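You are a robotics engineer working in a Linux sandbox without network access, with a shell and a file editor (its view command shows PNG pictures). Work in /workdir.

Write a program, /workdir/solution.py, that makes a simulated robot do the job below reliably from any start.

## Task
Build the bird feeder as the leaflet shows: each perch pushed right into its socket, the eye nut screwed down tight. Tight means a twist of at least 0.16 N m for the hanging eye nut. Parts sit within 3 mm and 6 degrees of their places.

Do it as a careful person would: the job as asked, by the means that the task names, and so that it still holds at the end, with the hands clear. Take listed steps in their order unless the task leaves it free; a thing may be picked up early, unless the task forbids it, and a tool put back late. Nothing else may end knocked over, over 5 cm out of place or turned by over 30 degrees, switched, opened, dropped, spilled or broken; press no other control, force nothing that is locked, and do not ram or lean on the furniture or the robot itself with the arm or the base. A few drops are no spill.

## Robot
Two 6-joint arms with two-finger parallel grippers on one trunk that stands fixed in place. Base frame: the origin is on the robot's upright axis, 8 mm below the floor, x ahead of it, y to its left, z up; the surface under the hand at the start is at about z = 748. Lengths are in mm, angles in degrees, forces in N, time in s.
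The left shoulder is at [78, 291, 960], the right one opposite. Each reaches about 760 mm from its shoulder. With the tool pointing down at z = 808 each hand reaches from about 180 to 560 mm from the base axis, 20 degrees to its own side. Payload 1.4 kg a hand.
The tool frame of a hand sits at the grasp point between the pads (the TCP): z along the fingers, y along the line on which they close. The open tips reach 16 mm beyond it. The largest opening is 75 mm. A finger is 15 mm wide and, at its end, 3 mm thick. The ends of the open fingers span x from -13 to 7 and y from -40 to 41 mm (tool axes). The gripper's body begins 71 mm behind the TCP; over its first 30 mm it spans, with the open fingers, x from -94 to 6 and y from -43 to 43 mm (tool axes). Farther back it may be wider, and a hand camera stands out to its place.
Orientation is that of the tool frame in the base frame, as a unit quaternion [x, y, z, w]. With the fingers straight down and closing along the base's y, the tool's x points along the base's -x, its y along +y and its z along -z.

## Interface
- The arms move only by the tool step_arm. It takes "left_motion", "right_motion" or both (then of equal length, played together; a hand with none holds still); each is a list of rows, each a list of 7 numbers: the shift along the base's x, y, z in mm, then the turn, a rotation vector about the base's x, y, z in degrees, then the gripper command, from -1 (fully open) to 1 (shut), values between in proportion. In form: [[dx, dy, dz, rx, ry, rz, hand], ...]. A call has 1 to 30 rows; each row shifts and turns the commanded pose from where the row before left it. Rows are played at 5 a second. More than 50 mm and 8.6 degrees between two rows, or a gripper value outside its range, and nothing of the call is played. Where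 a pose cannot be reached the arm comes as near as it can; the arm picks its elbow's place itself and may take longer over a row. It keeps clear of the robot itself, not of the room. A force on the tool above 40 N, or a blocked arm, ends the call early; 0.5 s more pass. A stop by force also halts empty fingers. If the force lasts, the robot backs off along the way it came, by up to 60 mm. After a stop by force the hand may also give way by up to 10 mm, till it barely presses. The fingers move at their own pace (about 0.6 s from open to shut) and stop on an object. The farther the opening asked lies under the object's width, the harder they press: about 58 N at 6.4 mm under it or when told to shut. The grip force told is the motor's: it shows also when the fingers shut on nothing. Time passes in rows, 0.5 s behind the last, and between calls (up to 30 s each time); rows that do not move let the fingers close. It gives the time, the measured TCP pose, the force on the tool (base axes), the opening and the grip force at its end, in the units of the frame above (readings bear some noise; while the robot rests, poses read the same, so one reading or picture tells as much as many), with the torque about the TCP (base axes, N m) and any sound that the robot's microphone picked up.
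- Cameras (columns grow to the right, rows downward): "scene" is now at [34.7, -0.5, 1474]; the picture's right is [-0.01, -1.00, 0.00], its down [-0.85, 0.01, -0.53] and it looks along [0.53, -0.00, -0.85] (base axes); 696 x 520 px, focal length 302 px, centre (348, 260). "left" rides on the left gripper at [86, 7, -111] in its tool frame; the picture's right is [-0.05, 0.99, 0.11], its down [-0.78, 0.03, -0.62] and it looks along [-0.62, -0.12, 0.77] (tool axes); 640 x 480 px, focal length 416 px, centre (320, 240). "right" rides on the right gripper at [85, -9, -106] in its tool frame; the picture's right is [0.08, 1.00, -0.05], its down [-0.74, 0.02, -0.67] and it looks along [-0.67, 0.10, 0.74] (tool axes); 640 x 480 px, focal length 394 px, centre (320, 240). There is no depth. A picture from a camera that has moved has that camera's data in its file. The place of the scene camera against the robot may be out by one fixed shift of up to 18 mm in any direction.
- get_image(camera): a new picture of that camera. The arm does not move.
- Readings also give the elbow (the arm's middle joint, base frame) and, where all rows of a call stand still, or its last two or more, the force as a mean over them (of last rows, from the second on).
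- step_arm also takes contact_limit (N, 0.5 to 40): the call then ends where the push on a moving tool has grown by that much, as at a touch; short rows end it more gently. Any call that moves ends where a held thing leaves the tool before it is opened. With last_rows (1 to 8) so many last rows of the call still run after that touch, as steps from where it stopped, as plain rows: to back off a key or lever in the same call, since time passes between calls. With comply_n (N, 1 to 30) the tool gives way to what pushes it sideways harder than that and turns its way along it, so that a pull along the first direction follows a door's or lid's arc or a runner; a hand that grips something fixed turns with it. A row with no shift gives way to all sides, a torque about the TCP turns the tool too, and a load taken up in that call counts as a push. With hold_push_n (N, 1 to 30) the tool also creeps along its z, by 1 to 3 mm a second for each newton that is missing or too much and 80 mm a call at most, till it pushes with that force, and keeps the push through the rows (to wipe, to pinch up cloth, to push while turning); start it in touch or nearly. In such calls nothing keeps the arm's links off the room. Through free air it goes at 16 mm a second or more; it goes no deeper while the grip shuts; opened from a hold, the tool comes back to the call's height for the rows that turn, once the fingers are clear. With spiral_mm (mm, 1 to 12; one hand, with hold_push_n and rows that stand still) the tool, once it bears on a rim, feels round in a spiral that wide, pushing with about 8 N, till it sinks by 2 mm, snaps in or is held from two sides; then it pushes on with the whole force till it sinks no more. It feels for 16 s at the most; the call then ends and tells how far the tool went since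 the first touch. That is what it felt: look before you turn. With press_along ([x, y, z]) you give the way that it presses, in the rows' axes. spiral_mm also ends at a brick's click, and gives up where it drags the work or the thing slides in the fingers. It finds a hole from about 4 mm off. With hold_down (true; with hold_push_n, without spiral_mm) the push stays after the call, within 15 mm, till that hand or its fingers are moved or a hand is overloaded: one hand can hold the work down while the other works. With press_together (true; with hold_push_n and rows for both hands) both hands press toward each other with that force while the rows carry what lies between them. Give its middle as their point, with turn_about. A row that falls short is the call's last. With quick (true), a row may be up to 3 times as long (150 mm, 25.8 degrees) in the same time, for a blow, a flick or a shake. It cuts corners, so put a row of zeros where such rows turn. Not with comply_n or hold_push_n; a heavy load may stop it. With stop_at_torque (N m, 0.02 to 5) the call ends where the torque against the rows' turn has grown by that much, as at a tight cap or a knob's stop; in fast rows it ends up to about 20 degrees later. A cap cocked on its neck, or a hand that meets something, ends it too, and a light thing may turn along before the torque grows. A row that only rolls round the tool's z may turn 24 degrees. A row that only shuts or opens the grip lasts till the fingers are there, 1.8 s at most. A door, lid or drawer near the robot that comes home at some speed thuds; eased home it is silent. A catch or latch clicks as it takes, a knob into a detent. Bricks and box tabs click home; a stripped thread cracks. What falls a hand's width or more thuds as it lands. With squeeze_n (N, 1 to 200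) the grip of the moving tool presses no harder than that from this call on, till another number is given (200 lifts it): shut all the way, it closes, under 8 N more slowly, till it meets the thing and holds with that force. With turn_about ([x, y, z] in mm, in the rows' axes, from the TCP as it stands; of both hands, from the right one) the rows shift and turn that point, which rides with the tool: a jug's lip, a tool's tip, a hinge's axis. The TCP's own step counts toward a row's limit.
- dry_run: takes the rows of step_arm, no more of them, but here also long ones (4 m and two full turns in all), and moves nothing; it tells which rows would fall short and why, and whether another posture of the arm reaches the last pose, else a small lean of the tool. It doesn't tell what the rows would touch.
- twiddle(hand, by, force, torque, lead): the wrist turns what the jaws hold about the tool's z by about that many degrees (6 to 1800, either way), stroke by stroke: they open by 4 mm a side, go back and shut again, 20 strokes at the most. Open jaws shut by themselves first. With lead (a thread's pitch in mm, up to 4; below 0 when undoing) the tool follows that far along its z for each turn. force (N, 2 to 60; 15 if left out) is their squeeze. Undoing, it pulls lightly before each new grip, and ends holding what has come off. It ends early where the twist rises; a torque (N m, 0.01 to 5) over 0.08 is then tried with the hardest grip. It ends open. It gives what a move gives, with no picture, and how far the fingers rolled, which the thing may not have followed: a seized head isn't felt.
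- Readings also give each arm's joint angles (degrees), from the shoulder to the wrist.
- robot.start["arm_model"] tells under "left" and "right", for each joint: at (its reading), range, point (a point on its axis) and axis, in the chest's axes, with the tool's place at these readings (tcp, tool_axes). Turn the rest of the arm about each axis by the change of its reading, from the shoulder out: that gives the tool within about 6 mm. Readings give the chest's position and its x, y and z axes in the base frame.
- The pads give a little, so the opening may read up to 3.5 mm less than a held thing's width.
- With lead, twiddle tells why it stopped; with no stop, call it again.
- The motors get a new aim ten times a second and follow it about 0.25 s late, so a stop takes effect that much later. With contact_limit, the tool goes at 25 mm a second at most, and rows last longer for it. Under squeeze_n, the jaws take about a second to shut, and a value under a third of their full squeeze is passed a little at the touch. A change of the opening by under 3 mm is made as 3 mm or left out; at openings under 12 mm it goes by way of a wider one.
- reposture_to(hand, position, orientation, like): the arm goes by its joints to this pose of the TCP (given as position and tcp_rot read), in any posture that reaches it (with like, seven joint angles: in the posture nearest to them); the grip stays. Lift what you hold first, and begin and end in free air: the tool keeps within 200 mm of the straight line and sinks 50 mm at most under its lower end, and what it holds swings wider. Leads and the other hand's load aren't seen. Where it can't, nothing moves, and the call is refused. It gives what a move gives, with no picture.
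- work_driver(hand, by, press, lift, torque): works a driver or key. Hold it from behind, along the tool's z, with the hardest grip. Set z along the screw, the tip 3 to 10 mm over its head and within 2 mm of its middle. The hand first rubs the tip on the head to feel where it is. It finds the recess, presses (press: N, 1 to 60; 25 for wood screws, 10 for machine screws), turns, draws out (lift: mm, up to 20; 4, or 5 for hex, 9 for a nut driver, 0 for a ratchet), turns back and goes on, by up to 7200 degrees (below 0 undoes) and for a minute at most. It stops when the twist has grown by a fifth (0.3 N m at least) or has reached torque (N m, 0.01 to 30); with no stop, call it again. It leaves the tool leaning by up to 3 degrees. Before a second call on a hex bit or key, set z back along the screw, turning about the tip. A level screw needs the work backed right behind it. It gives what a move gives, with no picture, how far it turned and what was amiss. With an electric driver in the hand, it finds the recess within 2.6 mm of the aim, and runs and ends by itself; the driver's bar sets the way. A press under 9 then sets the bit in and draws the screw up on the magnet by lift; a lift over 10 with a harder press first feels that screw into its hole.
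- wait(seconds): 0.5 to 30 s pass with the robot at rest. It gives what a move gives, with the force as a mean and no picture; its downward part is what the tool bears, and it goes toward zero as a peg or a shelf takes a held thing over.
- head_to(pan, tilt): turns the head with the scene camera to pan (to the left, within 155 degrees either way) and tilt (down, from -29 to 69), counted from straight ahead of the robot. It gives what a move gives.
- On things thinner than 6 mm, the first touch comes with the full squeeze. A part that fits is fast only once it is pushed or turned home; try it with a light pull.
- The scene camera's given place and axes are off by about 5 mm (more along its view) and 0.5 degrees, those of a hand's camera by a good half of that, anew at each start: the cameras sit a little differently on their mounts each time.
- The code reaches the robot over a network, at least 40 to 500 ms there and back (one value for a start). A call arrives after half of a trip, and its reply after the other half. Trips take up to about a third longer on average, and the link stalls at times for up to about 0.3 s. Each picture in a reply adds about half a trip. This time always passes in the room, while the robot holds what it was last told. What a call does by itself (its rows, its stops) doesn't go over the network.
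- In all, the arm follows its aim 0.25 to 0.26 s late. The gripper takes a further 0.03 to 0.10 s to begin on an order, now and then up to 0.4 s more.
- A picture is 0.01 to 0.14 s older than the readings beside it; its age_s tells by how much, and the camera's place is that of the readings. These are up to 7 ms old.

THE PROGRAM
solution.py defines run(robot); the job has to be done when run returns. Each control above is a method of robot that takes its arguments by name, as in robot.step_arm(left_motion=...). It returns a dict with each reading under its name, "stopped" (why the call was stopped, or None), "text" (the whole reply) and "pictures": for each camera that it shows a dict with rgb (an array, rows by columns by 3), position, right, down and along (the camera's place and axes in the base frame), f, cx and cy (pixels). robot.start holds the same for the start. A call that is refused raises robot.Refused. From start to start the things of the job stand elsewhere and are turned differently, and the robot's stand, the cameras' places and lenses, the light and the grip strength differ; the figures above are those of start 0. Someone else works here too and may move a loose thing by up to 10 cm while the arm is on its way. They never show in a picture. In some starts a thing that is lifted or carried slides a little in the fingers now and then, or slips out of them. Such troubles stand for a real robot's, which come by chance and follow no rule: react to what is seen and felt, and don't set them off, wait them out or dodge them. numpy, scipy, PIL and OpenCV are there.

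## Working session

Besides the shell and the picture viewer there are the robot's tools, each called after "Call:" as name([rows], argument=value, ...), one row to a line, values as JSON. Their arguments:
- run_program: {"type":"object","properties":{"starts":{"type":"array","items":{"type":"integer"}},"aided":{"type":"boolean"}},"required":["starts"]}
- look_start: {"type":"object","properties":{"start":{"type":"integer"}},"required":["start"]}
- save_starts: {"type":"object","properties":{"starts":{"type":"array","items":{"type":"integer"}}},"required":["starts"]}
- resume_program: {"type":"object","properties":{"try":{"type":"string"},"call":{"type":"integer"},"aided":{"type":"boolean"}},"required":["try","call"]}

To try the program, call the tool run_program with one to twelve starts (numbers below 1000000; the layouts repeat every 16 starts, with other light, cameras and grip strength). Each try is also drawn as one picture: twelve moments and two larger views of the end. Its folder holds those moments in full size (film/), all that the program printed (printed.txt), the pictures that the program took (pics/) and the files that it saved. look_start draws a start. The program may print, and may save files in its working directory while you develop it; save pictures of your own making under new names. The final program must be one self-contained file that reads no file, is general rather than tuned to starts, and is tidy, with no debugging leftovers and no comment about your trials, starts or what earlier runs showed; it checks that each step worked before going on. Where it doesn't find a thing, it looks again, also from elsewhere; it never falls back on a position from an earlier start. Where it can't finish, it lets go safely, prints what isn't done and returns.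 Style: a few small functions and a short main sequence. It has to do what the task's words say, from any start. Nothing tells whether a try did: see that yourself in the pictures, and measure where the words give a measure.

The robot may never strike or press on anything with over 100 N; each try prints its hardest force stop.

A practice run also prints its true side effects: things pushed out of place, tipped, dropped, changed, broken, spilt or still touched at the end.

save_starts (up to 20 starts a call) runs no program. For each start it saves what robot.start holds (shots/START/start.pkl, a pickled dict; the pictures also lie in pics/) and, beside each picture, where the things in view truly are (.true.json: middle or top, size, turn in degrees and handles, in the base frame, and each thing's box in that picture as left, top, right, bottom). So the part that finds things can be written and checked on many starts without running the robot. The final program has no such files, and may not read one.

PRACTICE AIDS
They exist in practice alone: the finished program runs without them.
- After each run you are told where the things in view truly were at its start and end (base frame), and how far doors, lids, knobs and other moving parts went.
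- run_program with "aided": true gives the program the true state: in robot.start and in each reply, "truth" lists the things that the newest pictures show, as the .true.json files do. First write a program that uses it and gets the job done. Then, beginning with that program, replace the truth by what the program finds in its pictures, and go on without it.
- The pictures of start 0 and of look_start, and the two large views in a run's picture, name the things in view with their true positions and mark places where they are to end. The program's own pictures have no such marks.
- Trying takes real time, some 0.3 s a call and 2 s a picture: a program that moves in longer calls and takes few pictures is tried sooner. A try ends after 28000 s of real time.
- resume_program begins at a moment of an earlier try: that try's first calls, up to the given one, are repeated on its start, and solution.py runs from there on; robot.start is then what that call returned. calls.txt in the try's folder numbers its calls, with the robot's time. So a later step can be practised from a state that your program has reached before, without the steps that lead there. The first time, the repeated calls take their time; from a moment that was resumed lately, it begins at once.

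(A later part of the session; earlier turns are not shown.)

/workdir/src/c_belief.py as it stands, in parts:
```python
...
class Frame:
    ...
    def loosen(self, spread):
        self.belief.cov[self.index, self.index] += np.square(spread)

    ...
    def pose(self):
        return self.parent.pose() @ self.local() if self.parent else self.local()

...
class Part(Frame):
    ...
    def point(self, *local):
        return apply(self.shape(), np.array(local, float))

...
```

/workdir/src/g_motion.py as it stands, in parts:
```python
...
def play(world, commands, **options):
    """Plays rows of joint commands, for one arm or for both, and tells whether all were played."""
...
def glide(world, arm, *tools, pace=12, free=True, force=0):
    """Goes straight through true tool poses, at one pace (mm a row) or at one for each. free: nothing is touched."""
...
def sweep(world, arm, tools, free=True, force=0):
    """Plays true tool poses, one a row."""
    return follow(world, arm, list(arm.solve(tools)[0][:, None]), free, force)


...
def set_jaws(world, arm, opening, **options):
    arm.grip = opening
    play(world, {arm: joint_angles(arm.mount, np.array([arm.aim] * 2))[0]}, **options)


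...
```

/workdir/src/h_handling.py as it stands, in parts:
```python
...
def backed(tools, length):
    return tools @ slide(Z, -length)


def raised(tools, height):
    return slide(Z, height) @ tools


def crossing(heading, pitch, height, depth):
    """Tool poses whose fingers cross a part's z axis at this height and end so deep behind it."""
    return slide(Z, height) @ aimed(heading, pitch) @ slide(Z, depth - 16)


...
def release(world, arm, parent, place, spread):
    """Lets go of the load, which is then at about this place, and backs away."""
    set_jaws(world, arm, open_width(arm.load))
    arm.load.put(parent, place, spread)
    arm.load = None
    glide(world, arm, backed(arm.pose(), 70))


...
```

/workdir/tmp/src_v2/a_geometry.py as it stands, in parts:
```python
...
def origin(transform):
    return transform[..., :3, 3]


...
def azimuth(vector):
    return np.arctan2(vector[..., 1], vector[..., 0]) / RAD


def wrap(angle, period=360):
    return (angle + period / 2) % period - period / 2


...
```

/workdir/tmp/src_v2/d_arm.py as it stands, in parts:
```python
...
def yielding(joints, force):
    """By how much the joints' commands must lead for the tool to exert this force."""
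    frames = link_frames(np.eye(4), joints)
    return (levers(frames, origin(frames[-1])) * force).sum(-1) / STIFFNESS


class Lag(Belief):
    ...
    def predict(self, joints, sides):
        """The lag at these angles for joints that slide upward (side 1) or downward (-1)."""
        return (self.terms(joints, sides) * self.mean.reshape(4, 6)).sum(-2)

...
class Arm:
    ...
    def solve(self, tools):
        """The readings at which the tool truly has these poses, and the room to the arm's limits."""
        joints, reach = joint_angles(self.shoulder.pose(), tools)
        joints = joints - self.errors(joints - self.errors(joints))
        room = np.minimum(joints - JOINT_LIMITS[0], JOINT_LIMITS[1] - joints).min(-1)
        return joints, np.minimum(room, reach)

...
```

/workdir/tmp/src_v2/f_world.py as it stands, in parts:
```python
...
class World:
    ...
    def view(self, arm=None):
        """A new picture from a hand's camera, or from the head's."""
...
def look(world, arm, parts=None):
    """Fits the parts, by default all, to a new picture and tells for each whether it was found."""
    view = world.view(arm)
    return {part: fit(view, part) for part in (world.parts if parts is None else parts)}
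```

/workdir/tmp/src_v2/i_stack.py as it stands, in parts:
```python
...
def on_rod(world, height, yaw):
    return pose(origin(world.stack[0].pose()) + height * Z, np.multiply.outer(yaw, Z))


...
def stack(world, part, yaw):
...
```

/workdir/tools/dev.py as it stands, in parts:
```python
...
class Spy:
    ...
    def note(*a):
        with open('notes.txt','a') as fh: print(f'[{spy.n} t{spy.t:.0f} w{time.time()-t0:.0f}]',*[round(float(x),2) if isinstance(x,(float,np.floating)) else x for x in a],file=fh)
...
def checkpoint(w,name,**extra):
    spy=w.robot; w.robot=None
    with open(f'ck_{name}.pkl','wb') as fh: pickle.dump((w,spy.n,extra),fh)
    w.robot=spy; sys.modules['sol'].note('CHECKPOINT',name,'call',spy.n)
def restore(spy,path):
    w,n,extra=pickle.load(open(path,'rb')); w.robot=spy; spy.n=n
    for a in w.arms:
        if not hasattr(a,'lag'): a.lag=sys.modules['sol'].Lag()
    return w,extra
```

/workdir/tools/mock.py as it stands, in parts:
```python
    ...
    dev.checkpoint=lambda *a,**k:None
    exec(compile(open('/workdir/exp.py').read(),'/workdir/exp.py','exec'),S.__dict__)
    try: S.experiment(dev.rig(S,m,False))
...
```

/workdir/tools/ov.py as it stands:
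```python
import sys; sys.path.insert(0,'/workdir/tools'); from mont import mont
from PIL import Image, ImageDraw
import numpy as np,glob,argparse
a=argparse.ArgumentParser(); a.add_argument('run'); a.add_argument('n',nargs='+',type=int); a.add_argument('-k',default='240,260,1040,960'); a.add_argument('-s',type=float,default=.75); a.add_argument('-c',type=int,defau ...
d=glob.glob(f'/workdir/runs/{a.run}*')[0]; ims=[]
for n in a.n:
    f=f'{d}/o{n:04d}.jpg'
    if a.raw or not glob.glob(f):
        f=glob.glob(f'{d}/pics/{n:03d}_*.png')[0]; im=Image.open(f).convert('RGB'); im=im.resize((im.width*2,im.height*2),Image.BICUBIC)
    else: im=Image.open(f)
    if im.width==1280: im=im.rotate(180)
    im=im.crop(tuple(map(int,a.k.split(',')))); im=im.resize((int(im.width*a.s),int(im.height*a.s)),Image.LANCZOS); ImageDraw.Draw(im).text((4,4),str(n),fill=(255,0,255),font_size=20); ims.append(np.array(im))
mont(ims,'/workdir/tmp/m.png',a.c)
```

Call:
resume_program(try="013_start3", call=284, aided=true)

```text
start 3: the program ran to its end; ended at 401 s after 39 calls; force stops 0; side effects: bf eye is still touched; picture: runs/022_start3/film.png
truly, at the start (base frame, mm): feeder base middle [528.0, 56.0, 877.0], turned 102.0 degrees; seed cone middle [348.0, 401.0, 766.0], turned 148.0 degrees; port ring middle [538.0, 329.0, 778.0], turned 7.0 degrees; wooden perch middle [415.0, -125.0, 763.0], turned -93.0 degrees; wooden perch middle [452.0, -127.0, 763.0], turned 87.0 degrees; seed tube middle [483.0, 235.0, 774.0], turned 26.0 degrees; port ring middle [490.0, 419.0, 778.0], turned 49.0 degrees; wooden perch middle [489.0, -129.0, 763.0], turned -93.0 degrees; wooden perch middle [527.0, -131.0, 763.0], turned -91.0 degrees; seed tube middle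 [445.0, 526.0, 774.0], turned -17.0 degrees; tube lid middle [607.0, -241.0, 760.0], turned -165.0 degrees; rain roof middle [435.0, -279.0, 767.0], turned 172.0 degrees; hanging eye nut middle [601.0, -124.0, 756.0], turned -21.0 degrees; perch rest middle [471.0, -128.0, 755.0], turned -93.0 degrees
truly, at the end (base frame, mm): feeder base middle [531.0, 53.0, 877.0], turned 102.0 degrees; port ring middle [531.0, 54.0, 783.0], turned -85.0 degrees; wooden perch middle [415.0, -125.0, 763.0], turned -93.0 degrees; wooden perch middle [452.0, -127.0, 763.0], turned 87.0 degrees; seed tube middle [532.0, 53.0, 833.0], turned 15.0 degrees; port ring middle [532.0, 53.0, 882.0], turned -85.0 degrees; wooden perch middle [489.0, -129.0, 763.0], turned -93.0 degrees; wooden perch middle [527.0, -131.0, 763.0], turned -91.0 degrees; seed tube middle [532.0, 53.0, 931.0], turned -150.0 degrees; tube lid middle [532.0, 53.0, 962.0], turned 161.0 degrees; rain roof middle [532.0, 53.0, 974.0], turned -153.0 degrees; hanging eye nut middle [532.0, 52.0, 1027.0], turned 114.0 degrees; perch rest middle [471.0, -128.0, 755.0], turned -93.0 degrees; leaflet middle [832.0, 17.0, 880.0], turned -78.0 degrees
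```

```bash
cd /workdir; cut -c1-260 runs/022_start3/notes.txt; ls runs/022_start3/*.jpg | tr '\n' ' ' | sed 's/runs.022_start3.//g'
```

```text
[284 t0 w0] left [110 120 110] [ 9.45  9.66 10.38]
[284 t0 w0] right [170 170 170] [ 7.59  9.57 10.27]
[284 t0 w1] relay nut 5.1 right [420.   150.   755.79] -38.87 17
[284 t0 w1] stand by -50 300 20 0.7
[287 t350 w6]   look right base:0.83/2 roof:0.89/11 ring:0.73/2 ring:0.28/2 tube:0.41/9 nut:0.57/16 perch:0.99/2 perch:0.96/3
[289 t352 w8]   look right nut:0.57/15
[290 t354 w10] grasp err [ 2.11  2.54  1.24  0.32 -0.36  0.39]
[291 t356 w12] grip 19.0 [-0.32  1.37  0.81  0.05  0.32  0.28]
[293 t358 w14]   look right nut:0.75/1
[293 t358 w14] in hand True [ 0.42  0.98  0.22 -1.   -2.75  1.33]
[298 t370 w30]   look right base:0.88/1 ring:0.67/12 ring:0.52/5 tube:0.75/8 nut:0.80/2
[298 t370 w30] fetch nut 3.39 left 56.77 76.0
[298 t370 w30] stand by 40 390 20 0.52
[301 t377 w34]   look left base:0.93/2 ring:0.32/8 nut:0.73/8
[303 t379 w36]   look left nut:0.63/5
[304 t381 w37] grasp err [-4.13  1.23  0.79  0.63  0.1  -0.1 ]
[305 t383 w39] grip 19.2 [-5.79 -1.   -1.01 -0.42  0.86  0.07]
[307 t385 w41]   look left nut:0.93/5
[307 t385 w41] in hand True [ 2.65 -2.77 -0.02  1.44  1.62  2.8 ]
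[309 t393 w50] line up 1 gap 20.74 [-2.96 -0.13  0.  ] False
[310 t394 w51] line up 1 gap 7.82 [-1.57 -0.15  0.  ] False
[311 t395 w52] line up 1 gap 4.42 [0.06 0.85 0.  ] False
[312 t396 w53] line up 1 gap 4.07 [0.22 0.4  0.  ] False
[313 t396 w54]   look left base:0.96/1 roof:0.51/3 nut:0.96/2
[314 t396 w55]   look right roof:0.90/1
[314 t396 w55] line up 1 gap 4.59 [-0.36 -0.39  0.  ] True
[314 t396 w55] CHECKPOINT lined call 314
[314 t396 w55] [('base', [531.0, 53.0, 877.0], 102.0, 0), (' lid', [532.0, 53.0, 962.0], 161.0, 0), ('roof', [532.0, 53.0, 974.0], -153.0, 0), (' nut', [531.0, 53.0, 1033.0], 114.0, 2)]
[316 t398 w57]   look left base:0.95/1 roof:0.44/21 nut:0.97/0
[317 t398 w57]   look right roof:0.91/0
[317 t398 w57] thrust 5.59 [ 0.61  0.01 -0.25] [ 0.01 -0.01  1.  ] [-1.0, -0.2, 0.3] [('base', [531.0, 53.0, 877.0], 102.0, 0), (' nut', [531.0, 52.0, 1028.0], 114.0, 2)] , 959.9]
chest axes: [[1.0, 0.0, 0.0], [0.0, 1.0, 0.0], [0.0, 0.0, 1.0]]
head pan, tilt: [2.9, 48.3]
[319 t399 w61]   look left base:0.92/0 roof:0.85/7 nut:0.94/0
[320 t399 w63]   look right roof:0.89/3
[320 t399 w63] thrust 2 [ 2.02  0.07 -1.3 ] [ 0.01 -0.02  1.  ] [-3.0, 1.3, 0.7] [('base', [531.0, 53.0, 877.0], 102.0, 0), (' nut', [532.0, 52.0, 1027.0], 114.0, 2)] , 959.9]
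chest axes: [[1.0, 0.0, 0.0], [0.0, 1.0, 0.0], [0.0, 0.0, 1.0]]
head pan, tilt: [2.9, 48.3]
[322 t401 w68]   look left base:0.92/0 roof:0.85/5 nut:0.95/0
[323 t401 w70]   look right roof:0.92/0
[323 t401 w70] thrust 2 [ 2.64  0.37 -1.22] [ 0.01 -0.02  1.  ] [-3.5, 1.3, 0.3] [('base', [531.0, 53.0, 877.0], 102.0, 0), (' nut', [532.0, 52.0, 1027.0], 114.0, 2)] , 959.9]
chest axes: [[1.0, 0.0, 0.0], [0.0, 1.0, 0.0], [0.0, 0.0, 1.0]]
head pan, tilt: [2.9, 48.3]
[323 t401 w70] CHECKPOINT on call 323
o0287.jpg o0289.jpg o0293.jpg o0298.jpg o0301.jpg o0303.jpg o0307.jpg o0313.jpg o0314.jpg o0316.jpg o0317.jpg o0319.jpg o0320.jpg o0322.jpg o0323.jpg 
```

```bash
cd /workdir; python tools/ov.py 022 287 289 303 313 314 322 -c 3 -s 0.65
```

```text
(no output)
```

View /workdir/tmp/m.png

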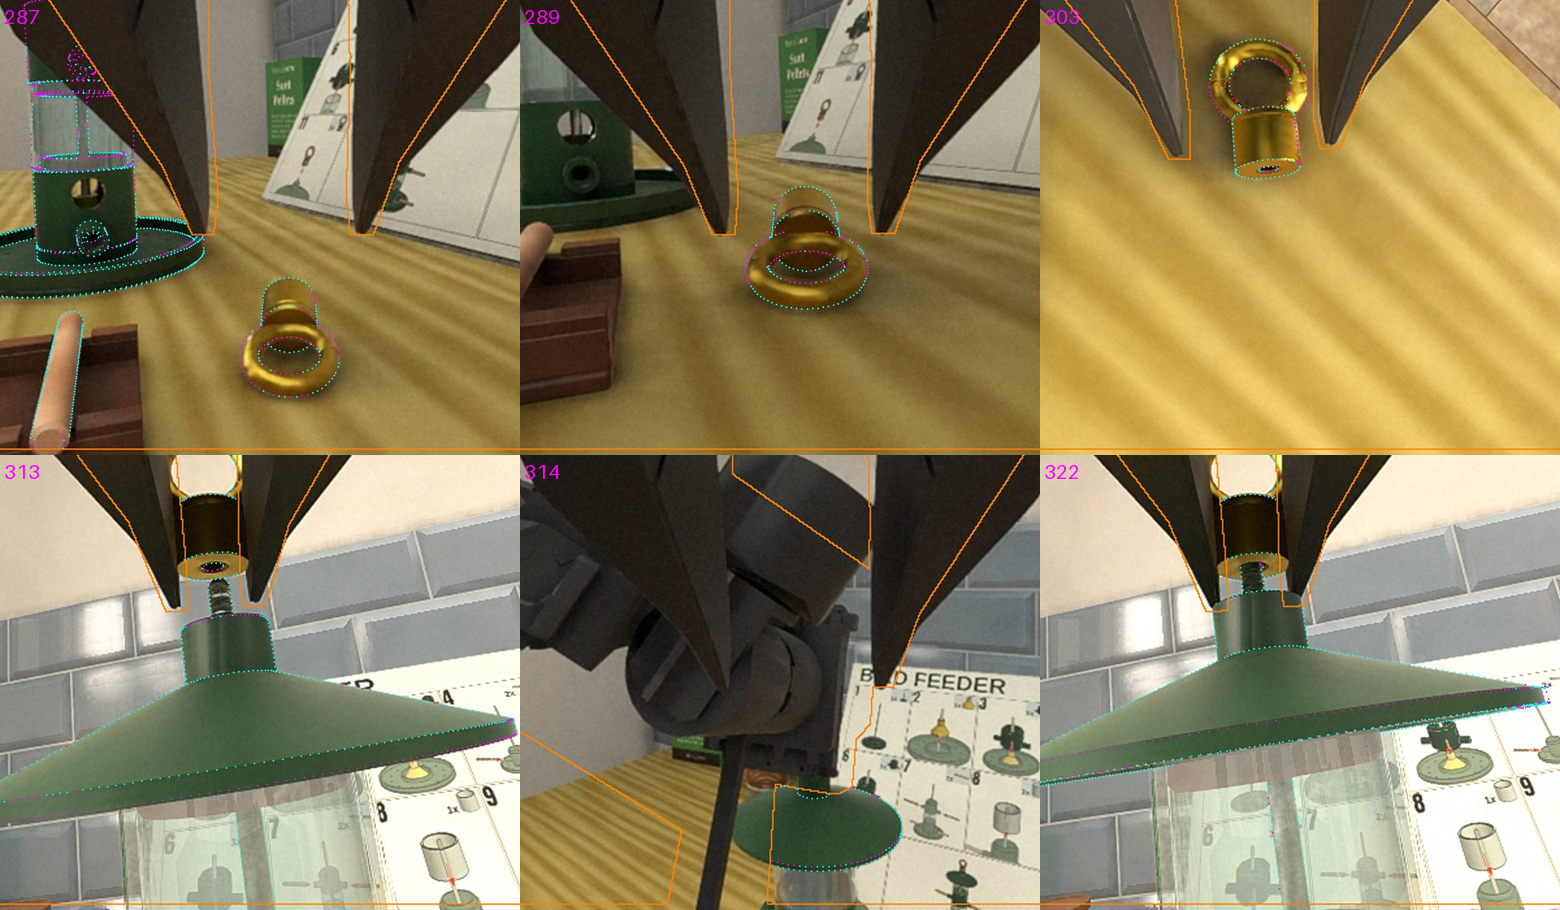

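```bash
cd /workdir; cat > exp.py <<'E'
class Area:
    def __init__(s,pts): s.eq=ConvexHull(pts[:,:2]).equations
    def distance(s,p): return (p[:,:2]@s.eq[:,:2].T+s.eq[:,2]).max(1)
sys=__import__('sys'); Area.__module__='sol'
def tr(robot,*names):
    return [(t['name'][-4:],t['centre'],t['yaw'],t['tilt']) for t in robot.any.get('truth',[]) if t['name'].split()[-1] in names]
def experiment(robot):
    w,ex=dev.restore(robot,'/workdir/runs/022_start3/ck_on.pkl')
    L,R=w.arms; arm=L; base=w.stack[0]; roof=w.stack[-1]; s=w.scale; nut=w.all('nut')[0]
    def rd(tag):
        r=robot.last; note(tag,'nut',origin(nut.pose())-base.point(0,0,ROD_TOP),azimuth(nut.pose()[:3,0]),'F',r['left_contact_force'],'T',r['left_torque'],'w',r['left_grip_width'],[(k,v) for k,v in r.items() if 'sound' in k or 'hear' in k],tr(robot,'nut','base'))
    def turned(tool,angles,lead=0):
        c=origin(base.pose()); return pose(c+np.outer(angles/360*lead,Z),np.outer(angles,Z))@pose(-c)@tool
    T=arm.pose()
    for k in range(3):
        sweep(w,arm,turned(T,-np.arange(5,31,5)-30*k,3),False,-3*Z); base.loosen(np.array(NUDGE)/2); nut.loosen((.5,.5,.5,1,1,2)); look(w,arm,[base,roof,nut]); rd('turn')
    glide(w,arm,raised(arm.pose(),2),pace=1,free=False,force=2*Z); base.loosen(np.array(NUDGE)/2); nut.loosen((.5,.5,.5,1,1,2)); look(w,arm,[base,roof,nut]); rd('pull')
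    glide(w,arm,raised(arm.pose(),-.5),pace=1,free=False)
    yaw=azimuth(nut.pose()[:3,0]); h=origin(nut.pose())[2]-w.level
    release(w,arm,base,on_rod(w,h,yaw),(.3,.3,1.5,1,1,4)); look(w,arm,[base,roof,nut]); rd('released')
    dev.checkpoint(w,'started')
E
python tools/mock.py 3
```

```text
[325 t2 w0] turn nut [ -6.44   3.48 -31.02] 78.42 F [-1.3, -0.4, 0.2] T [0.04, 0.04, -0.03] w 19 [] []
[327 t4 w0] turn nut [ -8.25   2.5  -32.74] 49.14 F [-1.3, -0.4, 0.2] T [0.04, 0.04, -0.03] w 19 [] []
[329 t7 w0] turn nut [ -6.08   0.53 -25.11] 19.82 F [-1.3, -0.4, 0.2] T [0.04, 0.04, -0.03] w 19 [] []
[331 t8 w0] pull nut [-1.94 -1.15 -9.09] 19.54 F [-1.3, -0.4, 0.2] T [0.04, 0.04, -0.03] w 19 [] []
[335 t13 w0] released nut [-0.44  0.02 -9.08] 19.54 F [-1.3, -0.4, 0.2] T [0.04, 0.04, -0.03] w 40 [] []
```

Call:
resume_program(try="022_start3", call=323, aided=true)

```text
start 3: the program ran to its end; ended at 414 s after 12 calls; force stops 0; side effects: none; picture: runs/023_start3/film.png
truly, at the start (base frame, mm): feeder base middle [528.0, 56.0, 877.0], turned 102.0 degrees; seed cone middle [348.0, 401.0, 766.0], turned 148.0 degrees; port ring middle [538.0, 329.0, 778.0], turned 7.0 degrees; wooden perch middle [415.0, -125.0, 763.0], turned -93.0 degrees; wooden perch middle [452.0, -127.0, 763.0], turned 87.0 degrees; seed tube middle [483.0, 235.0, 774.0], turned 26.0 degrees; port ring middle [490.0, 419.0, 778.0], turned 49.0 degrees; wooden perch middle [489.0, -129.0, 763.0], turned -93.0 degrees; wooden perch middle [527.0, -131.0, 763.0], turned -91.0 degrees; seed tube middle [445.0, 526.0, 774.0], turned -17.0 degrees; tube lid middle [607.0, -241.0, 760.0], turned -165.0 degrees; rain roof middle [435.0, -279.0, 767.0], turned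 172.0 degrees; hanging eye nut middle [601.0, -124.0, 756.0], turned -21.0 degrees; perch rest middle [471.0, -128.0, 755.0], turned -93.0 degrees
truly, at the end (base frame, mm): feeder base middle [531.0, 53.0, 877.0], turned 101.0 degrees; port ring middle [531.0, 53.0, 783.0], turned -85.0 degrees; wooden perch middle [415.0, -125.0, 763.0], turned -93.0 degrees; wooden perch middle [452.0, -127.0, 763.0], turned 87.0 degrees; seed tube middle [532.0, 53.0, 833.0], turned 15.0 degrees; port ring middle [532.0, 53.0, 882.0], turned -86.0 degrees; wooden perch middle [489.0, -129.0, 763.0], turned -93.0 degrees; wooden perch middle [527.0, -131.0, 763.0], turned -91.0 degrees; seed tube middle [531.0, 53.0, 931.0], turned -150.0 degrees; rain roof middle [531.0, 54.0, 974.0], turned 172.0 degrees; hanging eye nut middle [531.0, 53.0, 1021.0], turned 23.0 degrees; perch rest middle [471.0, -128.0, 755.0], turned -93.0 degrees; leaflet middle [832.0, 17.0, 880.0], turned -78.0 degrees
```

```bash
cd /workdir; cut -c1-330 runs/023_start3/notes.txt; python tools/ov.py 023 325 327 329 331 335 -c 3 -s 0.8 -k 340,260,940,760
```

```text
[325 t403 w12]   look left base:0.98/1 roof:0.84/11 nut:0.95/0
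[325 t403 w12] turn nut [ 4.06 -0.62 -1.73] 80.65 F [1.5, -2.4, 2.5] T [-0.01, -0.05, 0.09] w 19.2 [] [('base', [531.0, 53.0, 877.0], 102.0, 0), (' nut', [532.0, 52.0, 1026.0], 85.0, 2)]
[327 t405 w23]   look left base:0.85/0 roof:0.82/11 nut:0.93/0
[327 t405 w23] turn nut [ 3.75 -3.02 -1.97] 50.31 F [-4.3, 1.0, 2.8] T [-0.08, -0.12, 0.08] w 19.2 [] [('base', [531.0, 53.0, 877.0], 102.0, 0), (' nut', [531.0, 52.0, 1026.0], 55.0, 2)]
[329 t407 w33]   look left base:0.73/4 roof:0.79/11 nut:0.97/0
[329 t407 w33] turn nut [ 1.9  -4.8  -1.52] 19.77 F [-4.0, 0.3, 2.5] T [-0.06, -0.02, 0.1] w 19.2 [] [('base', [531.0, 53.0, 877.0], 101.0, 0), (' nut', [530.0, 52.0, 1027.0], 25.0, 3)]
[331 t409 w39]   look left base:0.79/6 roof:0.44/36 nut:0.91/0
[331 t409 w40] pull nut [ 3.36 -5.5   4.2 ] 19.35 F [-0.3, 0.4, -3.3] T [0.0, 0.09, 0.0] w 19.2 [] [('base', [531.0, 53.0, 877.0], 101.0, 0), (' nut', [532.0, 52.0, 1030.0], 25.0, 4)]
[335 t413 w44]   look left base:0.46/1 roof:0.86/4 nut:0.41/25
[335 t413 w44] released nut [-0.43  0.06  3.6 ] 19.49 F [2.6, -0.4, -0.4] T [0.02, -0.01, 0.07] w 40.2 [] [('base', [531.0, 53.0, 877.0], 101.0, 0), (' nut', [531.0, 53.0, 1021.0], 23.0, 0)]
[335 t413 w44] CHECKPOINT started call 335
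```

View /workdir/tmp/m.png

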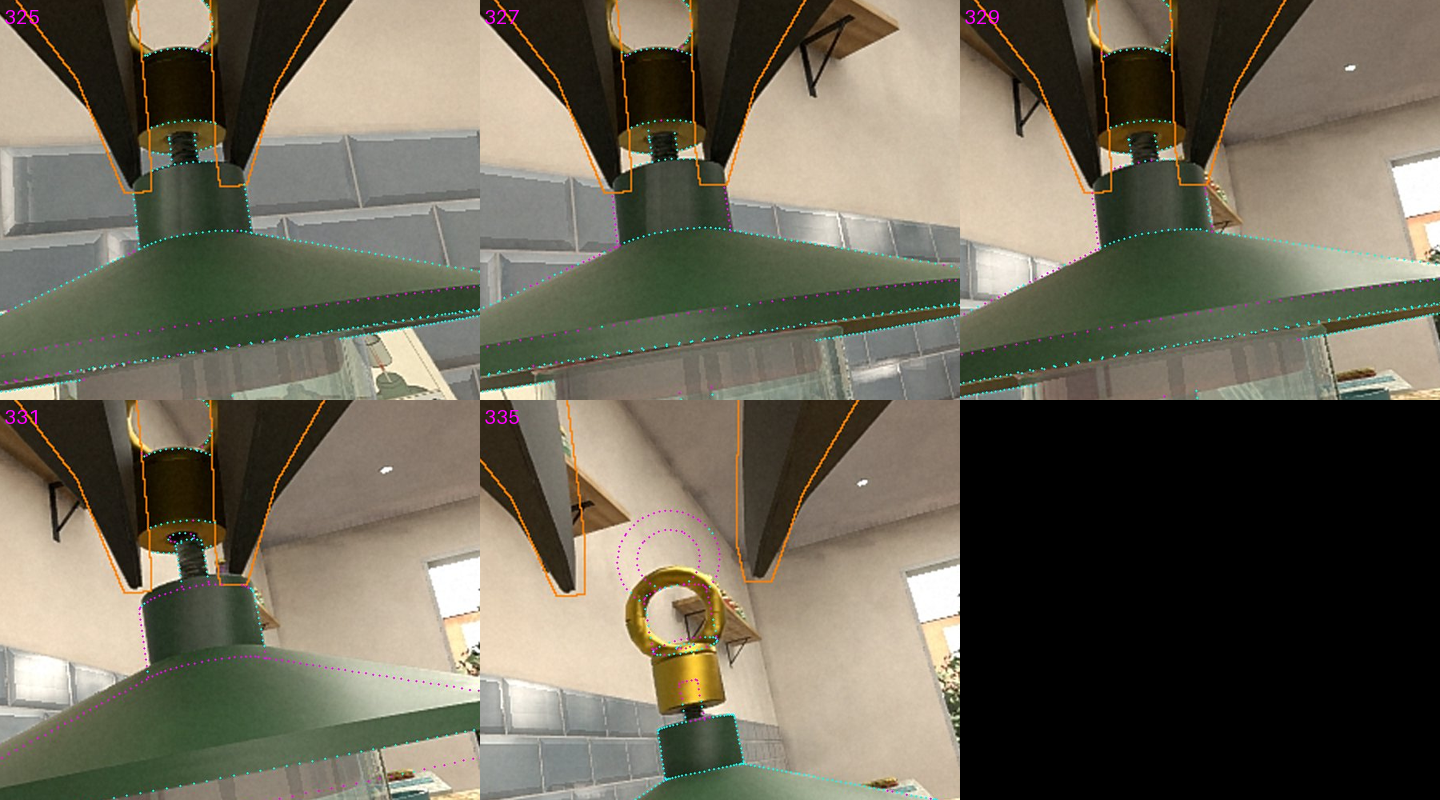

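```bash
cd /workdir
cat > exp.py <<'E'
class Area:
    def __init__(s,pts): s.eq=ConvexHull(pts[:,:2]).equations
    def distance(s,p): return (p[:,:2]@s.eq[:,:2].T+s.eq[:,2]).max(1)
Area.__module__='sol'
def tr(robot,*names):
    return [(t['name'][-4:],t['centre'],t['yaw'],t['tilt']) for t in robot.any.get('truth',[]) if t['name'].split()[-1] in names]
def experiment(robot):
    w,ex=dev.restore(robot,'/workdir/runs/023_start3/ck_started.pkl')
    L,R=w.arms; arm=L; base=w.stack[0]; roof=w.stack[-1]; s=w.scale; nut=w.all('nut')[0]
    def rd(tag):
        r=robot.last; note(tag,'nut',origin(nut.pose())-base.point(0,0,ROD_TOP),azimuth(nut.pose()[:3,0]),'hand',azimuth(arm.pose()[:3,2]),'F',r['left_contact_force'],'T',r['left_torque'],'w',r['left_grip_width'],[(k,v) for k,v in r.items() if 'sound' in k or 'hear' in k],tr(robot,'nut','base'))
    nut.put(base,on_rod(w,ROD_TOP*s-8,20),(.3,.3,2,1,1,4)); look(w,arm,[base,roof,nut]); rd('start')
    lo=-70
    def tool(h): return pose(nut.point(0,0,30))@crossing(h,68,0,13)
    arm.grip=50
    for k in range(14):
        yaw=azimuth(nut.pose()[:3,0]); h=lo+20+(yaw-lo-20)%90
        if k==0: glide(w,arm,backed(tool(h),40),tool(h))
        else: sweep(w,arm,tool(np.linspace(lo,h,13)[1:]))
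        look(w,arm,[base,roof,nut])
        set_jaws(w,arm,0,squeeze_n=20); rd('gripped')
        tz=[]
        for part in np.split(np.linspace(h,lo,13)[1:],3):
            sweep(w,arm,tool(part),False,-1.5*Z); tz.append((robot.last['left_torque'][2],robot.last['left_grip_width'],round(azimuth(arm.pose()[:3,2])-part[-1],1)))
        note('torques',tz)
        nut.put(base,on_rod(w,origin(nut.pose())[2]-w.level,yaw+lo-h),(.3,.3,1,1,1,6)); base.loosen(NUDGE)
        set_jaws(w,arm,50); look(w,arm,[base,roof,nut]); rd('stroke %d'%k)
        dev.checkpoint(w,'s%d'%k)
        t=[x for x in tr(robot,'nut')]
        if t and abs(wrap(t[0][2]-(yaw+lo-h),180))>20: break
E
python tools/mock.py 3 | tail -5
```

```text
[440 t140 w1] stroke 12 nut [-0.43  0.06 -8.58] -70.0 hand -70.16 F [-1.3, -0.4, 0.2] T [0.04, 0.04, -0.03] w 50 [] []
[443 t145 w2] gripped nut [-0.43  0.06 -8.58] -70.0 hand 20.15 F [-1.3, -0.4, 0.2] T [0.04, 0.04, -0.03] w 19 [] []
[446 t149 w2] torques [(-0.03, 19, np.float64(0.2)), (-0.03, 19, np.float64(-0.2)), (-0.03, 19, np.float64(-0.2))]
[448 t151 w2] stroke 13 nut [-0.43  0.06 -8.62] -160.0 hand -70.16 F [-1.3, -0.4, 0.2] T [0.04, 0.04, -0.03] w 50 [] []
```

Call:
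resume_program(try="023_start3", call=335, aided=true)

```text
start 3: the program ran to its end; ended at 592 s after 113 calls; force stops 0; side effects: none; picture: runs/024_start3/film.png
truly, at the start (base frame, mm): feeder base middle [528.0, 56.0, 877.0], turned 102.0 degrees; seed cone middle [348.0, 401.0, 766.0], turned 148.0 degrees; port ring middle [538.0, 329.0, 778.0], turned 7.0 degrees; wooden perch middle [415.0, -125.0, 763.0], turned -93.0 degrees; wooden perch middle [452.0, -127.0, 763.0], turned 87.0 degrees; seed tube middle [483.0, 235.0, 774.0], turned 26.0 degrees; port ring middle [490.0, 419.0, 778.0], turned 49.0 degrees; wooden perch middle [489.0, -129.0, 763.0], turned -93.0 degrees; wooden perch middle [527.0, -131.0, 763.0], turned -91.0 degrees; seed tube middle [445.0, 526.0, 774.0], turned -17.0 degrees; tube lid middle [607.0, -241.0, 760.0], turned -165.0 degrees; rain roof middle [435.0, -279.0, 767.0], turned 172.0 degrees; hanging eye nut middle [601.0, -124.0, 756.0], turned -21.0 degrees; perch rest middle [471.0, -128.0, 755.0], turned -93.0 degrees
truly, at the end (base frame, mm): feeder base middle [530.0, 53.0, 877.0], turned 101.0 degrees; port ring middle [530.0, 53.0, 783.0], turned -86.0 degrees; wooden perch middle [415.0, -125.0, 763.0], turned -93.0 degrees; wooden perch middle [452.0, -127.0, 763.0], turned 87.0 degrees; seed tube middle [530.0, 53.0, 833.0], turned 14.0 degrees; port ring middle [531.0, 53.0, 882.0], turned -87.0 degrees; wooden perch middle [489.0, -129.0, 763.0], turned -93.0 degrees; wooden perch middle [527.0, -131.0, 763.0], turned -91.0 degrees; seed tube middle [530.0, 53.0, 931.0], turned -151.0 degrees; rain roof middle [530.0, 54.0, 975.0], turned 171.0 degrees; hanging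 eye nut middle [530.0, 53.0, 1017.0], turned -158.0 degrees; perch rest middle [471.0, -128.0, 755.0], turned -93.0 degrees; leaflet middle [832.0, 17.0, 880.0], turned -78.0 degrees
```

```bash
cd /workdir; grep -v -e CHECK runs/024_start3/notes.txt | sed 's/np.float64//g; s/\[\] //; s/(.base., //; s/(. nut., //' | cut -c1-230 | grep -v gripped
```

```text
[336 t0 w1]   look left base:0.62/8 roof:0.91/2 nut:0.73/5
[336 t0 w1] start nut [-0.04 -0.03 -7.84] 16.96 hand -65.05 F [3.9, -1.2, 0.2] T [-0.01, -0.01, 0.01] w 40.2 [[531.0, 53.0, 877.0], 101.0, 0), [531.0, 53.0, 1021.0], 23.0, 0)]
[338 t419 w5]   look left roof:0.93/7 nut:0.77/23
[342 t428 w34] torques [(0.13, 6.2, (-0.3)), (0.1, 6.2, (-0.1)), (0.06, 6.2, (0.3))]
[344 t429 w37]   look left roof:0.77/1 nut:0.88/4
[344 t429 w37] stroke 0 nut [ 0.02  0.17 -8.24] -69.56 hand -70.29 F [-2.7, 0.1, 0.0] T [0.02, -0.02, 0.05] w 50.0 [[531.0, 53.0, 877.0], 101.0, 0), [531.0, 53.0, 1020.0], -69.0, 0)]
[346 t433 w40]   look left roof:0.89/3 nut:0.56/3
[350 t440 w69] torques [(0.08, 31.8, (-0.3)), (0.05, 31.8, (0.2)), (0.13, 31.8, (0.2))]
[352 t441 w73]   look left roof:0.86/1 nut:0.74/15
[352 t441 w73] stroke 1 nut [ 0.24 -0.19 -8.39] -150.56 hand -70.14 F [-0.5, -0.6, 0.8] T [-0.03, -0.04, 0.02] w 49.5 [[531.0, 53.0, 877.0], 101.0, 0), [531.0, 53.0, 1020.0], -160.0, 0)]
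[354 t445 w76]   look left roof:0.94/4 nut:0.65/7
[358 t454 w114] torques [(0.1, 6.2, (0.1)), (0.07, 6.2, (0.1)), (0.08, 6.2, (0.5))]
[360 t456 w117]   look left roof:0.84/1 nut:0.87/5
[360 t456 w117] stroke 2 nut [-0.    0.15 -8.76] 110.15 hand -70.4 F [-2.1, 0.0, -0.4] T [-0.03, -0.03, 0.02] w 50.0 [[531.0, 53.0, 877.0], 101.0, 0), [531.0, 53.0, 1020.0], 111.0, 0)]
[362 t459 w120]   look left roof:0.86/4 nut:0.53/7
[366 t466 w153] torques [(0.11, 31.8, (-0.5)), (0.07, 31.8, (-0.2)), (0.13, 31.8, (-0.3))]
[368 t467 w157]   look left roof:0.84/1 nut:0.74/13
[368 t467 w157] stroke 3 nut [ 0.15 -0.13 -8.96] 28.89 hand -70.94 F [-3.4, 0.3, -2.0] T [-0.07, -0.04, -0.03] w 49.8 [[531.0, 53.0, 877.0], 101.0, 0), [531.0, 53.0, 1020.0], 20.0, 0)]
[370 t471 w160]   look left roof:0.90/3 nut:0.54/11
[374 t480 w190] torques [(0.06, 6.2, (-0.2)), (0.11, 6.2, (-0.2)), (0.05, 6.2, (0.1))]
[376 t481 w193]   look left roof:0.84/1 nut:0.89/4
[376 t481 w193] stroke 4 nut [-0.05  0.1  -9.25] -69.62 hand -70.45 F [-3.3, 0.1, 0.8] T [-0.03, -0.06, 0.01] w 49.8 [[531.0, 53.0, 877.0], 101.0, 0), [531.0, 53.0, 1019.0], -69.0, 0)]
[378 t484 w196]   look left roof:0.86/3 nut:0.69/15
[382 t492 w223] torques [(0.07, 32.0, (-0.1)), (0.04, 32.0, (-0.2)), (0.11, 31.8, (0.3))]
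[384 t493 w226]   look left roof:0.72/1 nut:0.74/9
[384 t493 w226] stroke 5 nut [ 0.05 -0.12 -9.49] -156.92 hand -70.53 F [-4.3, 0.5, -0.9] T [-0.04, -0.05, 0.06] w 49.8 [[531.0, 53.0, 877.0], 101.0, 0), [531.0, 53.0, 1019.0], -159.0, 0)]
[386 t496 w229]   look left roof:0.89/1 nut:0.63/27
[390 t505 w254] torques [(0.1, 6.2, (-0.1)), (0.09, 6.2, (0.2)), (0.1, 6.2, (-0.3))]
[392 t506 w256]   look left roof:0.73/1 nut:0.87/5
[392 t506 w256] stroke 6 nut [-0.07  0.19 -9.94] 110.16 hand -70.71 F [-2.2, -0.4, -0.1] T [-0.04, -0.06, -0.01] w 50.0 [[531.0, 53.0, 877.0], 101.0, 0), [531.0, 53.0, 1019.0], 111.0, 0)]
[394 t509 w259]   look left roof:0.90/1 nut:0.53/4
[398 t516 w279] torques [(0.07, 32.2, (-0.1)), (0.08, 32.0, (-0.0)), (0.11, 32.0, (-0.3))]
[400 t517 w281]   look left roof:0.81/0 nut:0.72/12
[400 t517 w281] stroke 7 nut [  0.07  -0.02 -10.25] 29.27 hand -70.43 F [-2.3, -0.6, -0.7] T [-0.02, -0.01, 0.02] w 50.0 [[531.0, 53.0, 877.0], 101.0, 0), [531.0, 53.0, 1019.0], 21.0, 0)]
[402 t520 w283]   look left roof:0.86/2 nut:0.67/10
[406 t529 w303] torques [(0.12, 6.2, (-0.2)), (0.05, 6.2, (0.3)), (0.07, 6.2, (0.1))]
[408 t530 w305]   look left roof:0.62/1 nut:0.87/4
[408 t530 w305] stroke 8 nut [ -0.09   0.09 -10.47] -70.19 hand -70.47 F [-2.8, 0.4, -0.1] T [0.0, -0.02, 0.05] w 49.8 [[530.0, 53.0, 877.0], 101.0, 0), [530.0, 53.0, 1018.0], -69.0, 0)]
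[410 t533 w308]   look left roof:0.86/4 nut:0.64/17
[414 t540 w327] torques [(0.06, 32.2, (-0.3)), (0.05, 32.0, (-0.2)), (0.02, 32.0, (-0.3))]
[416 t542 w330]   look left roof:0.85/0 nut:0.75/11
[416 t542 w330] stroke 9 nut [ -0.02  -0.19 -10.65] -151.63 hand -70.45 F [-3.4, -1.2, 0.6] T [-0.02, 0.0, -0.01] w 50.0 [[530.0, 53.0, 877.0], 101.0, 0), [530.0, 53.0, 1018.0], -158.0, 0)]
[418 t545 w332]   look left roof:0.88/2 nut:0.64/6
[422 t554 w352] torques [(0.12, 6.2, (0.3)), (0.05, 6.2, (-0.0)), (0.12, 6.2, (-0.3))]
[424 t555 w354]   look left roof:0.85/1 nut:0.87/5
[424 t555 w354] stroke 10 nut [ -0.12   0.22 -10.91] 109.67 hand -70.49 F [-4.1, -1.0, 0.8] T [-0.12, -0.05, -0.01] w 50.0 [[530.0, 53.0, 877.0], 101.0, 0), [530.0, 53.0, 1018.0], 110.0, 0)]
[426 t558 w357]   look left roof:0.81/1 nut:0.56/2
[430 t565 w376] torques [(0.01, 32.0, (-0.1)), (0.13, 32.0, (0.0)), (0.07, 32.0, (-0.1))]
[432 t566 w378]   look left roof:0.83/1 nut:0.71/11
[432 t566 w378] stroke 11 nut [  0.03  -0.08 -11.23] 26.47 hand -70.24 F [-3.1, -0.4, 0.0] T [-0.02, -0.03, 0.04] w 50.0 [[530.0, 53.0, 877.0], 101.0, 0), [530.0, 53.0, 1018.0], 21.0, 0)]
[434 t569 w381]   look left roof:0.87/2 nut:0.44/23
[438 t578 w404] torques [(0.06, 6.2, (-0.0)), (0.07, 6.2, (0.3)), (0.09, 6.2, (0.1))]
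[440 t580 w406]   look left roof:0.80/1 nut:0.83/3
[440 t580 w406] stroke 12 nut [ -0.14   0.09 -11.44] -70.43 hand -70.29 F [-3.4, -0.2, -0.3] T [-0.05, -0.04, 0.03] w 50.5 [[530.0, 53.0, 877.0], 101.0, 0), [530.0, 53.0, 1017.0], -69.0, 0)]
[442 t583 w409]   look left roof:0.87/5 nut:0.57/3
[446 t590 w430] torques [(0.04, 32.0, (-0.1)), (0.06, 32.0, (-0.3)), (0.08, 32.0, (0.0))]
[448 t592 w433]   look left roof:0.57/0 nut:0.80/11
[448 t592 w433] stroke 13 nut [ -0.11  -0.06 -11.66] -149.04 hand -70.43 F [-3.8, 0.0, 0.0] T [-0.04, -0.01, 0.02] w 50.0 [[530.0, 53.0, 877.0], 101.0, 0), [530.0, 53.0, 1017.0], -158.0, 0)]
```

```bash
cd /workdir
python - <<'E'
s=open('/workdir/exp.py').read()
s=s.replace("023_start3/ck_started","024_start3/ck_s13")
s=s.replace("    nut.put(base,on_rod(w,ROD_TOP*s-8,20),(.3,.3,2,1,1,4)); look(w,arm,[base,roof,nut]); rd('start')\n","    yaw=-160\n")
s=s.replace("yaw=azimuth(nut.pose()[:3,0]); h=lo+20+(yaw-lo-20)%90","h=20")
s=s.replace("        if k==0: glide(w,arm,backed(tool(h),40),tool(h))\n        else: sweep","        sweep")
s=s.replace("range(14)","range(7)")
s=s.replace("        look(w,arm,[base,roof,nut])\n        set_jaws(w,arm,0,squeeze_n=20); rd('gripped')","        set_jaws(w,arm,0,squeeze_n=20); note('gripped',arm.opening)")
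s=s.replace("np.split(np.linspace(h,lo,13)[1:],3)","np.split(np.linspace(h,lo,13)[1:],4)")
s=s.replace("        if t and abs(wrap(t[0][2]-(yaw+lo-h),180))>20: break","        yaw-=90\n        if t and abs(wrap(t[0][2]-yaw,180))>15: break")
open('/workdir/exp.py','w').write(s)
E
python tools/mock.py 3 | tail -2
```

```text
[504 t77 w1] stroke 6 nut [ -0.67   0.1  -11.97] -70.0 hand -70.17 F [-1.3, -0.4, 0.2] T [0.04, 0.04, -0.03] w 50 [] []
```

Call:
resume_program(try="024_start3", call=448, aided=true)

```text
start 3: the program ran to its end; ended at 643 s after 32 calls; force stops 0; side effects: none; picture: runs/025_start3/film.png
truly, at the start (base frame, mm): feeder base middle [528.0, 56.0, 877.0], turned 102.0 degrees; seed cone middle [348.0, 401.0, 766.0], turned 148.0 degrees; port ring middle [538.0, 329.0, 778.0], turned 7.0 degrees; wooden perch middle [415.0, -125.0, 763.0], turned -93.0 degrees; wooden perch middle [452.0, -127.0, 763.0], turned 87.0 degrees; seed tube middle [483.0, 235.0, 774.0], turned 26.0 degrees; port ring middle [490.0, 419.0, 778.0], turned 49.0 degrees; wooden perch middle [489.0, -129.0, 763.0], turned -93.0 degrees; wooden perch middle [527.0, -131.0, 763.0], turned -91.0 degrees; seed tube middle [445.0, 526.0, 774.0], turned -17.0 degrees; tube lid middle [607.0, -241.0, 760.0], turned -165.0 degrees; rain roof middle [435.0, -279.0, 767.0], turned 172.0 degrees; hanging eye nut middle [601.0, -124.0, 756.0], turned -21.0 degrees; perch rest middle [471.0, -128.0, 755.0], turned -93.0 degrees
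truly, at the end (base frame, mm): feeder base middle [529.0, 59.0, 877.0], turned 92.0 degrees; port ring middle [529.0, 59.0, 783.0], turned -95.0 degrees; wooden perch middle [415.0, -125.0, 763.0], turned -93.0 degrees; wooden perch middle [452.0, -127.0, 763.0], turned 87.0 degrees; seed tube middle [530.0, 59.0, 832.0], turned 5.0 degrees; port ring middle [530.0, 59.0, 882.0], turned -96.0 degrees; wooden perch middle [489.0, -129.0, 763.0], turned -93.0 degrees; wooden perch middle [527.0, -131.0, 763.0], turned -91.0 degrees; seed tube middle [529.0, 59.0, 931.0], turned -160.0 degrees; rain roof middle [529.0, 60.0, 974.0], turned 162.0 degrees; hanging eye nut middle [529.0, 59.0, 1016.0], turned -68.0 degrees; perch rest middle [471.0, -128.0, 755.0], turned -93.0 degrees; leaflet middle [832.0, 17.0, 880.0], turned -78.0 degrees
```

```bash
cd /workdir; grep -v -e CHECK runs/025_start3/notes.txt | sed 's/np.float64//g; s/\[\] //; s/(.base., //; s/(. nut., //' | cut -c1-230
```

```text
[450 t599 w8] gripped 6.0
[454 t604 w25] torques [(0.07, 6.0, (0.3)), (0.11, 6.0, (-0.3)), (0.12, 6.0, (-0.0)), (0.05, 6.0, (0.1))]
[456 t605 w27]   look left roof:0.66/1 nut:0.92/5
[456 t605 w27] stroke 0 nut [ -0.17   0.18 -12.02] 109.71 hand -70.59 F [-2.9, 0.3, -1.6] T [-0.05, -0.02, 0.0] w 50.0 [[530.0, 53.0, 877.0], 101.0, 0), [530.0, 53.0, 1017.0], 111.0, 0)]
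[458 t610 w34] gripped 32.0
[462 t616 w51] torques [(0.12, 32.0, (-0.4)), (0.01, 32.0, (-0.6)), (0.06, 32.0, (-0.2)), (0.07, 32.0, (-0.4))]
[464 t617 w54]   look left roof:0.73/1 nut:0.72/12
[464 t617 w54] stroke 1 nut [ -0.09  -0.08 -12.25] 30.88 hand -70.42 F [-2.6, -0.1, -0.1] T [-0.03, -0.02, 0.06] w 50.0 [[530.0, 53.0, 877.0], 101.0, 0), [530.0, 53.0, 1017.0], 20.0, 0)]
[466 t624 w63] gripped 6.2
[470 t629 w81] torques [(0.09, 6.2, (-0.2)), (0.09, 6.2, (0.0)), (0.15, 6.2, (-0.3)), (0.23, 6.5, (-0.1))]
[472 t630 w83]   look left roof:0.80/7 nut:0.89/5
[472 t630 w83] stroke 2 nut [ -0.28   0.24 -12.36] -67.79 hand -70.14 F [-1.7, 0.1, -0.3] T [0.01, -0.1, 0.02] w 50.2 [[528.0, 56.0, 877.0], 95.0, 0), [528.0, 56.0, 1016.0], -68.0, 0)]
[474 t636 w90] gripped 32.2
[478 t642 w109] torques [(-0.12, 29.5, (-0.4)), (-0.11, 23.0, (-0.6)), (-0.06, 6.2, (-0.9)), (0.29, 6.2, (0.1))]
[480 t643 w112]   look left roof:0.69/3 nut:0.58/9
[480 t643 w112] stroke 3 nut [ -0.29   0.11 -12.62] -149.14 hand -70.39 F [-3.6, 0.4, -1.1] T [-0.01, -0.08, 0.02] w 50.0 [[529.0, 59.0, 877.0], 92.0, 0), [529.0, 59.0, 1016.0], -68.0, 0)]
```

```bash
cd /workdir
cat > exp.py <<'E'
class Area:
    def __init__(s,pts): s.eq=ConvexHull(pts[:,:2]).equations
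    def distance(s,p): return (p[:,:2]@s.eq[:,:2].T+s.eq[:,2]).max(1)
Area.__module__='sol'
def tr(robot,*names):
    return [(t['centre'],t['yaw']) for t in robot.any.get('truth',[]) if t['name'].split()[-1] in names]
def experiment(robot):
    w,ex=dev.restore(robot,'/workdir/runs/025_start3/ck_s1.pkl')
    L,R=w.arms; arm=L; base=w.stack[0]; roof=w.stack[-1]; s=w.scale; nut=w.all('nut')[0]
    def rd(*tag):
        w.view(arm) if tag[-1] else 0
        r=robot.last; note(*tag,'hand',azimuth(arm.pose()[:3,2]),'F',r['left_contact_force'],'T',r['left_torque'],'w',r['left_grip_width'],[(k,v) for k,v in r.items() if 'sound' in k or 'hear' in k],tr(robot,'nut','base'),r['stopped'])
    lo=-70; h=20
    def tool(h): return pose(nut.point(0,0,30))@crossing(h,68,0,13)
    for k,P in enumerate((15,15,25)):
        sweep(w,arm,tool(np.linspace(azimuth(arm.pose()[:3,2]),h,13)[1:]))
        set_jaws(w,arm,0,squeeze_n=58); rd('gripped',1)
        q=arm.solve(tool(h))[0]
        play(w,{arm:np.array([q+arm.lag.predict(q,np.zeros(6))+yielding(q,-f*Z) for f in np.linspace(0,P,5)[1:]])}); rd('pressed',1)
        w0=arm.opening; a=h
        for i,a in enumerate(np.arange(h-6,lo-1,-6)):
            qs=arm.solve(tool(np.array([a+6,a+3,a])))[0]; side=np.clip((qs[2]-qs[0])/.15,-1,1)
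            play(w,{arm:qs[1:]+arm.lag.predict(qs[1:],side)+yielding(qs[1:],-P*Z)}); rd(a,i%2)
            if abs(arm.opening-w0)>1.5: break
        q=arm.joints
        play(w,{arm:np.array([q+arm.lag.predict(q,np.zeros(6))+yielding(q,-f*Z) for f in np.linspace(P,0,5)[1:]])}); rd('eased',0)
        set_jaws(w,arm,50); base.loosen((4,4,0,0,0,0)); look(w,arm,[base,roof,nut]); rd('open',1)
        dev.checkpoint(w,'t%d'%k)
        t=tr(robot,'nut'); yaw=t[-1][1] if t else -70
        h=-50+(yaw+50)%90
E
python tools/mock.py 3 | tail -2
```

```text
[494 t34 w1] open 1 hand 30.84 F [-1.3, -0.4, 0.2] T [0.04, 0.04, -0.03] w 50 [] [] None
```

Call:
resume_program(try="025_start3", call=464, aided=true)

```text
start 3: the program ran to its end; ended at 669 s after 59 calls; force stops 0; side effects: none; picture: runs/026_start3/film.png
truly, at the start (base frame, mm): feeder base middle [528.0, 56.0, 877.0], turned 102.0 degrees; seed cone middle [348.0, 401.0, 766.0], turned 148.0 degrees; port ring middle [538.0, 329.0, 778.0], turned 7.0 degrees; wooden perch middle [415.0, -125.0, 763.0], turned -93.0 degrees; wooden perch middle [452.0, -127.0, 763.0], turned 87.0 degrees; seed tube middle [483.0, 235.0, 774.0], turned 26.0 degrees; port ring middle [490.0, 419.0, 778.0], turned 49.0 degrees; wooden perch middle [489.0, -129.0, 763.0], turned -93.0 degrees; wooden perch middle [527.0, -131.0, 763.0], turned -91.0 degrees; seed tube middle [445.0, 526.0, 774.0], turned -17.0 degrees; tube lid middle [607.0, -241.0, 760.0], turned -165.0 degrees; rain roof middle [435.0, -279.0, 767.0], turned 172.0 degrees; hanging eye nut middle [601.0, -124.0, 756.0], turned -21.0 degrees; perch rest middle [471.0, -128.0, 755.0], turned -93.0 degrees
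truly, at the end (base frame, mm): feeder base middle [526.0, 51.0, 877.0], turned 97.0 degrees; port ring middle [526.0, 51.0, 783.0], turned -90.0 degrees; wooden perch middle [415.0, -125.0, 763.0], turned -93.0 degrees; wooden perch middle [452.0, -127.0, 763.0], turned 87.0 degrees; seed tube middle [527.0, 51.0, 832.0], turned 10.0 degrees; port ring middle [527.0, 51.0, 882.0], turned -90.0 degrees; wooden perch middle [489.0, -129.0, 763.0], turned -93.0 degrees; wooden perch middle [527.0, -131.0, 763.0], turned -91.0 degrees; seed tube middle [526.0, 51.0, 931.0], turned -155.0 degrees; rain roof middle [526.0, 52.0, 974.0], turned 167.0 degrees; hanging eye nut middle [526.0, 51.0, 1016.0], turned -74.0 degrees; perch rest middle [471.0, -128.0, 755.0], turned -93.0 degrees; leaflet middle [832.0, 17.0, 880.0], turned -78.0 degrees
```

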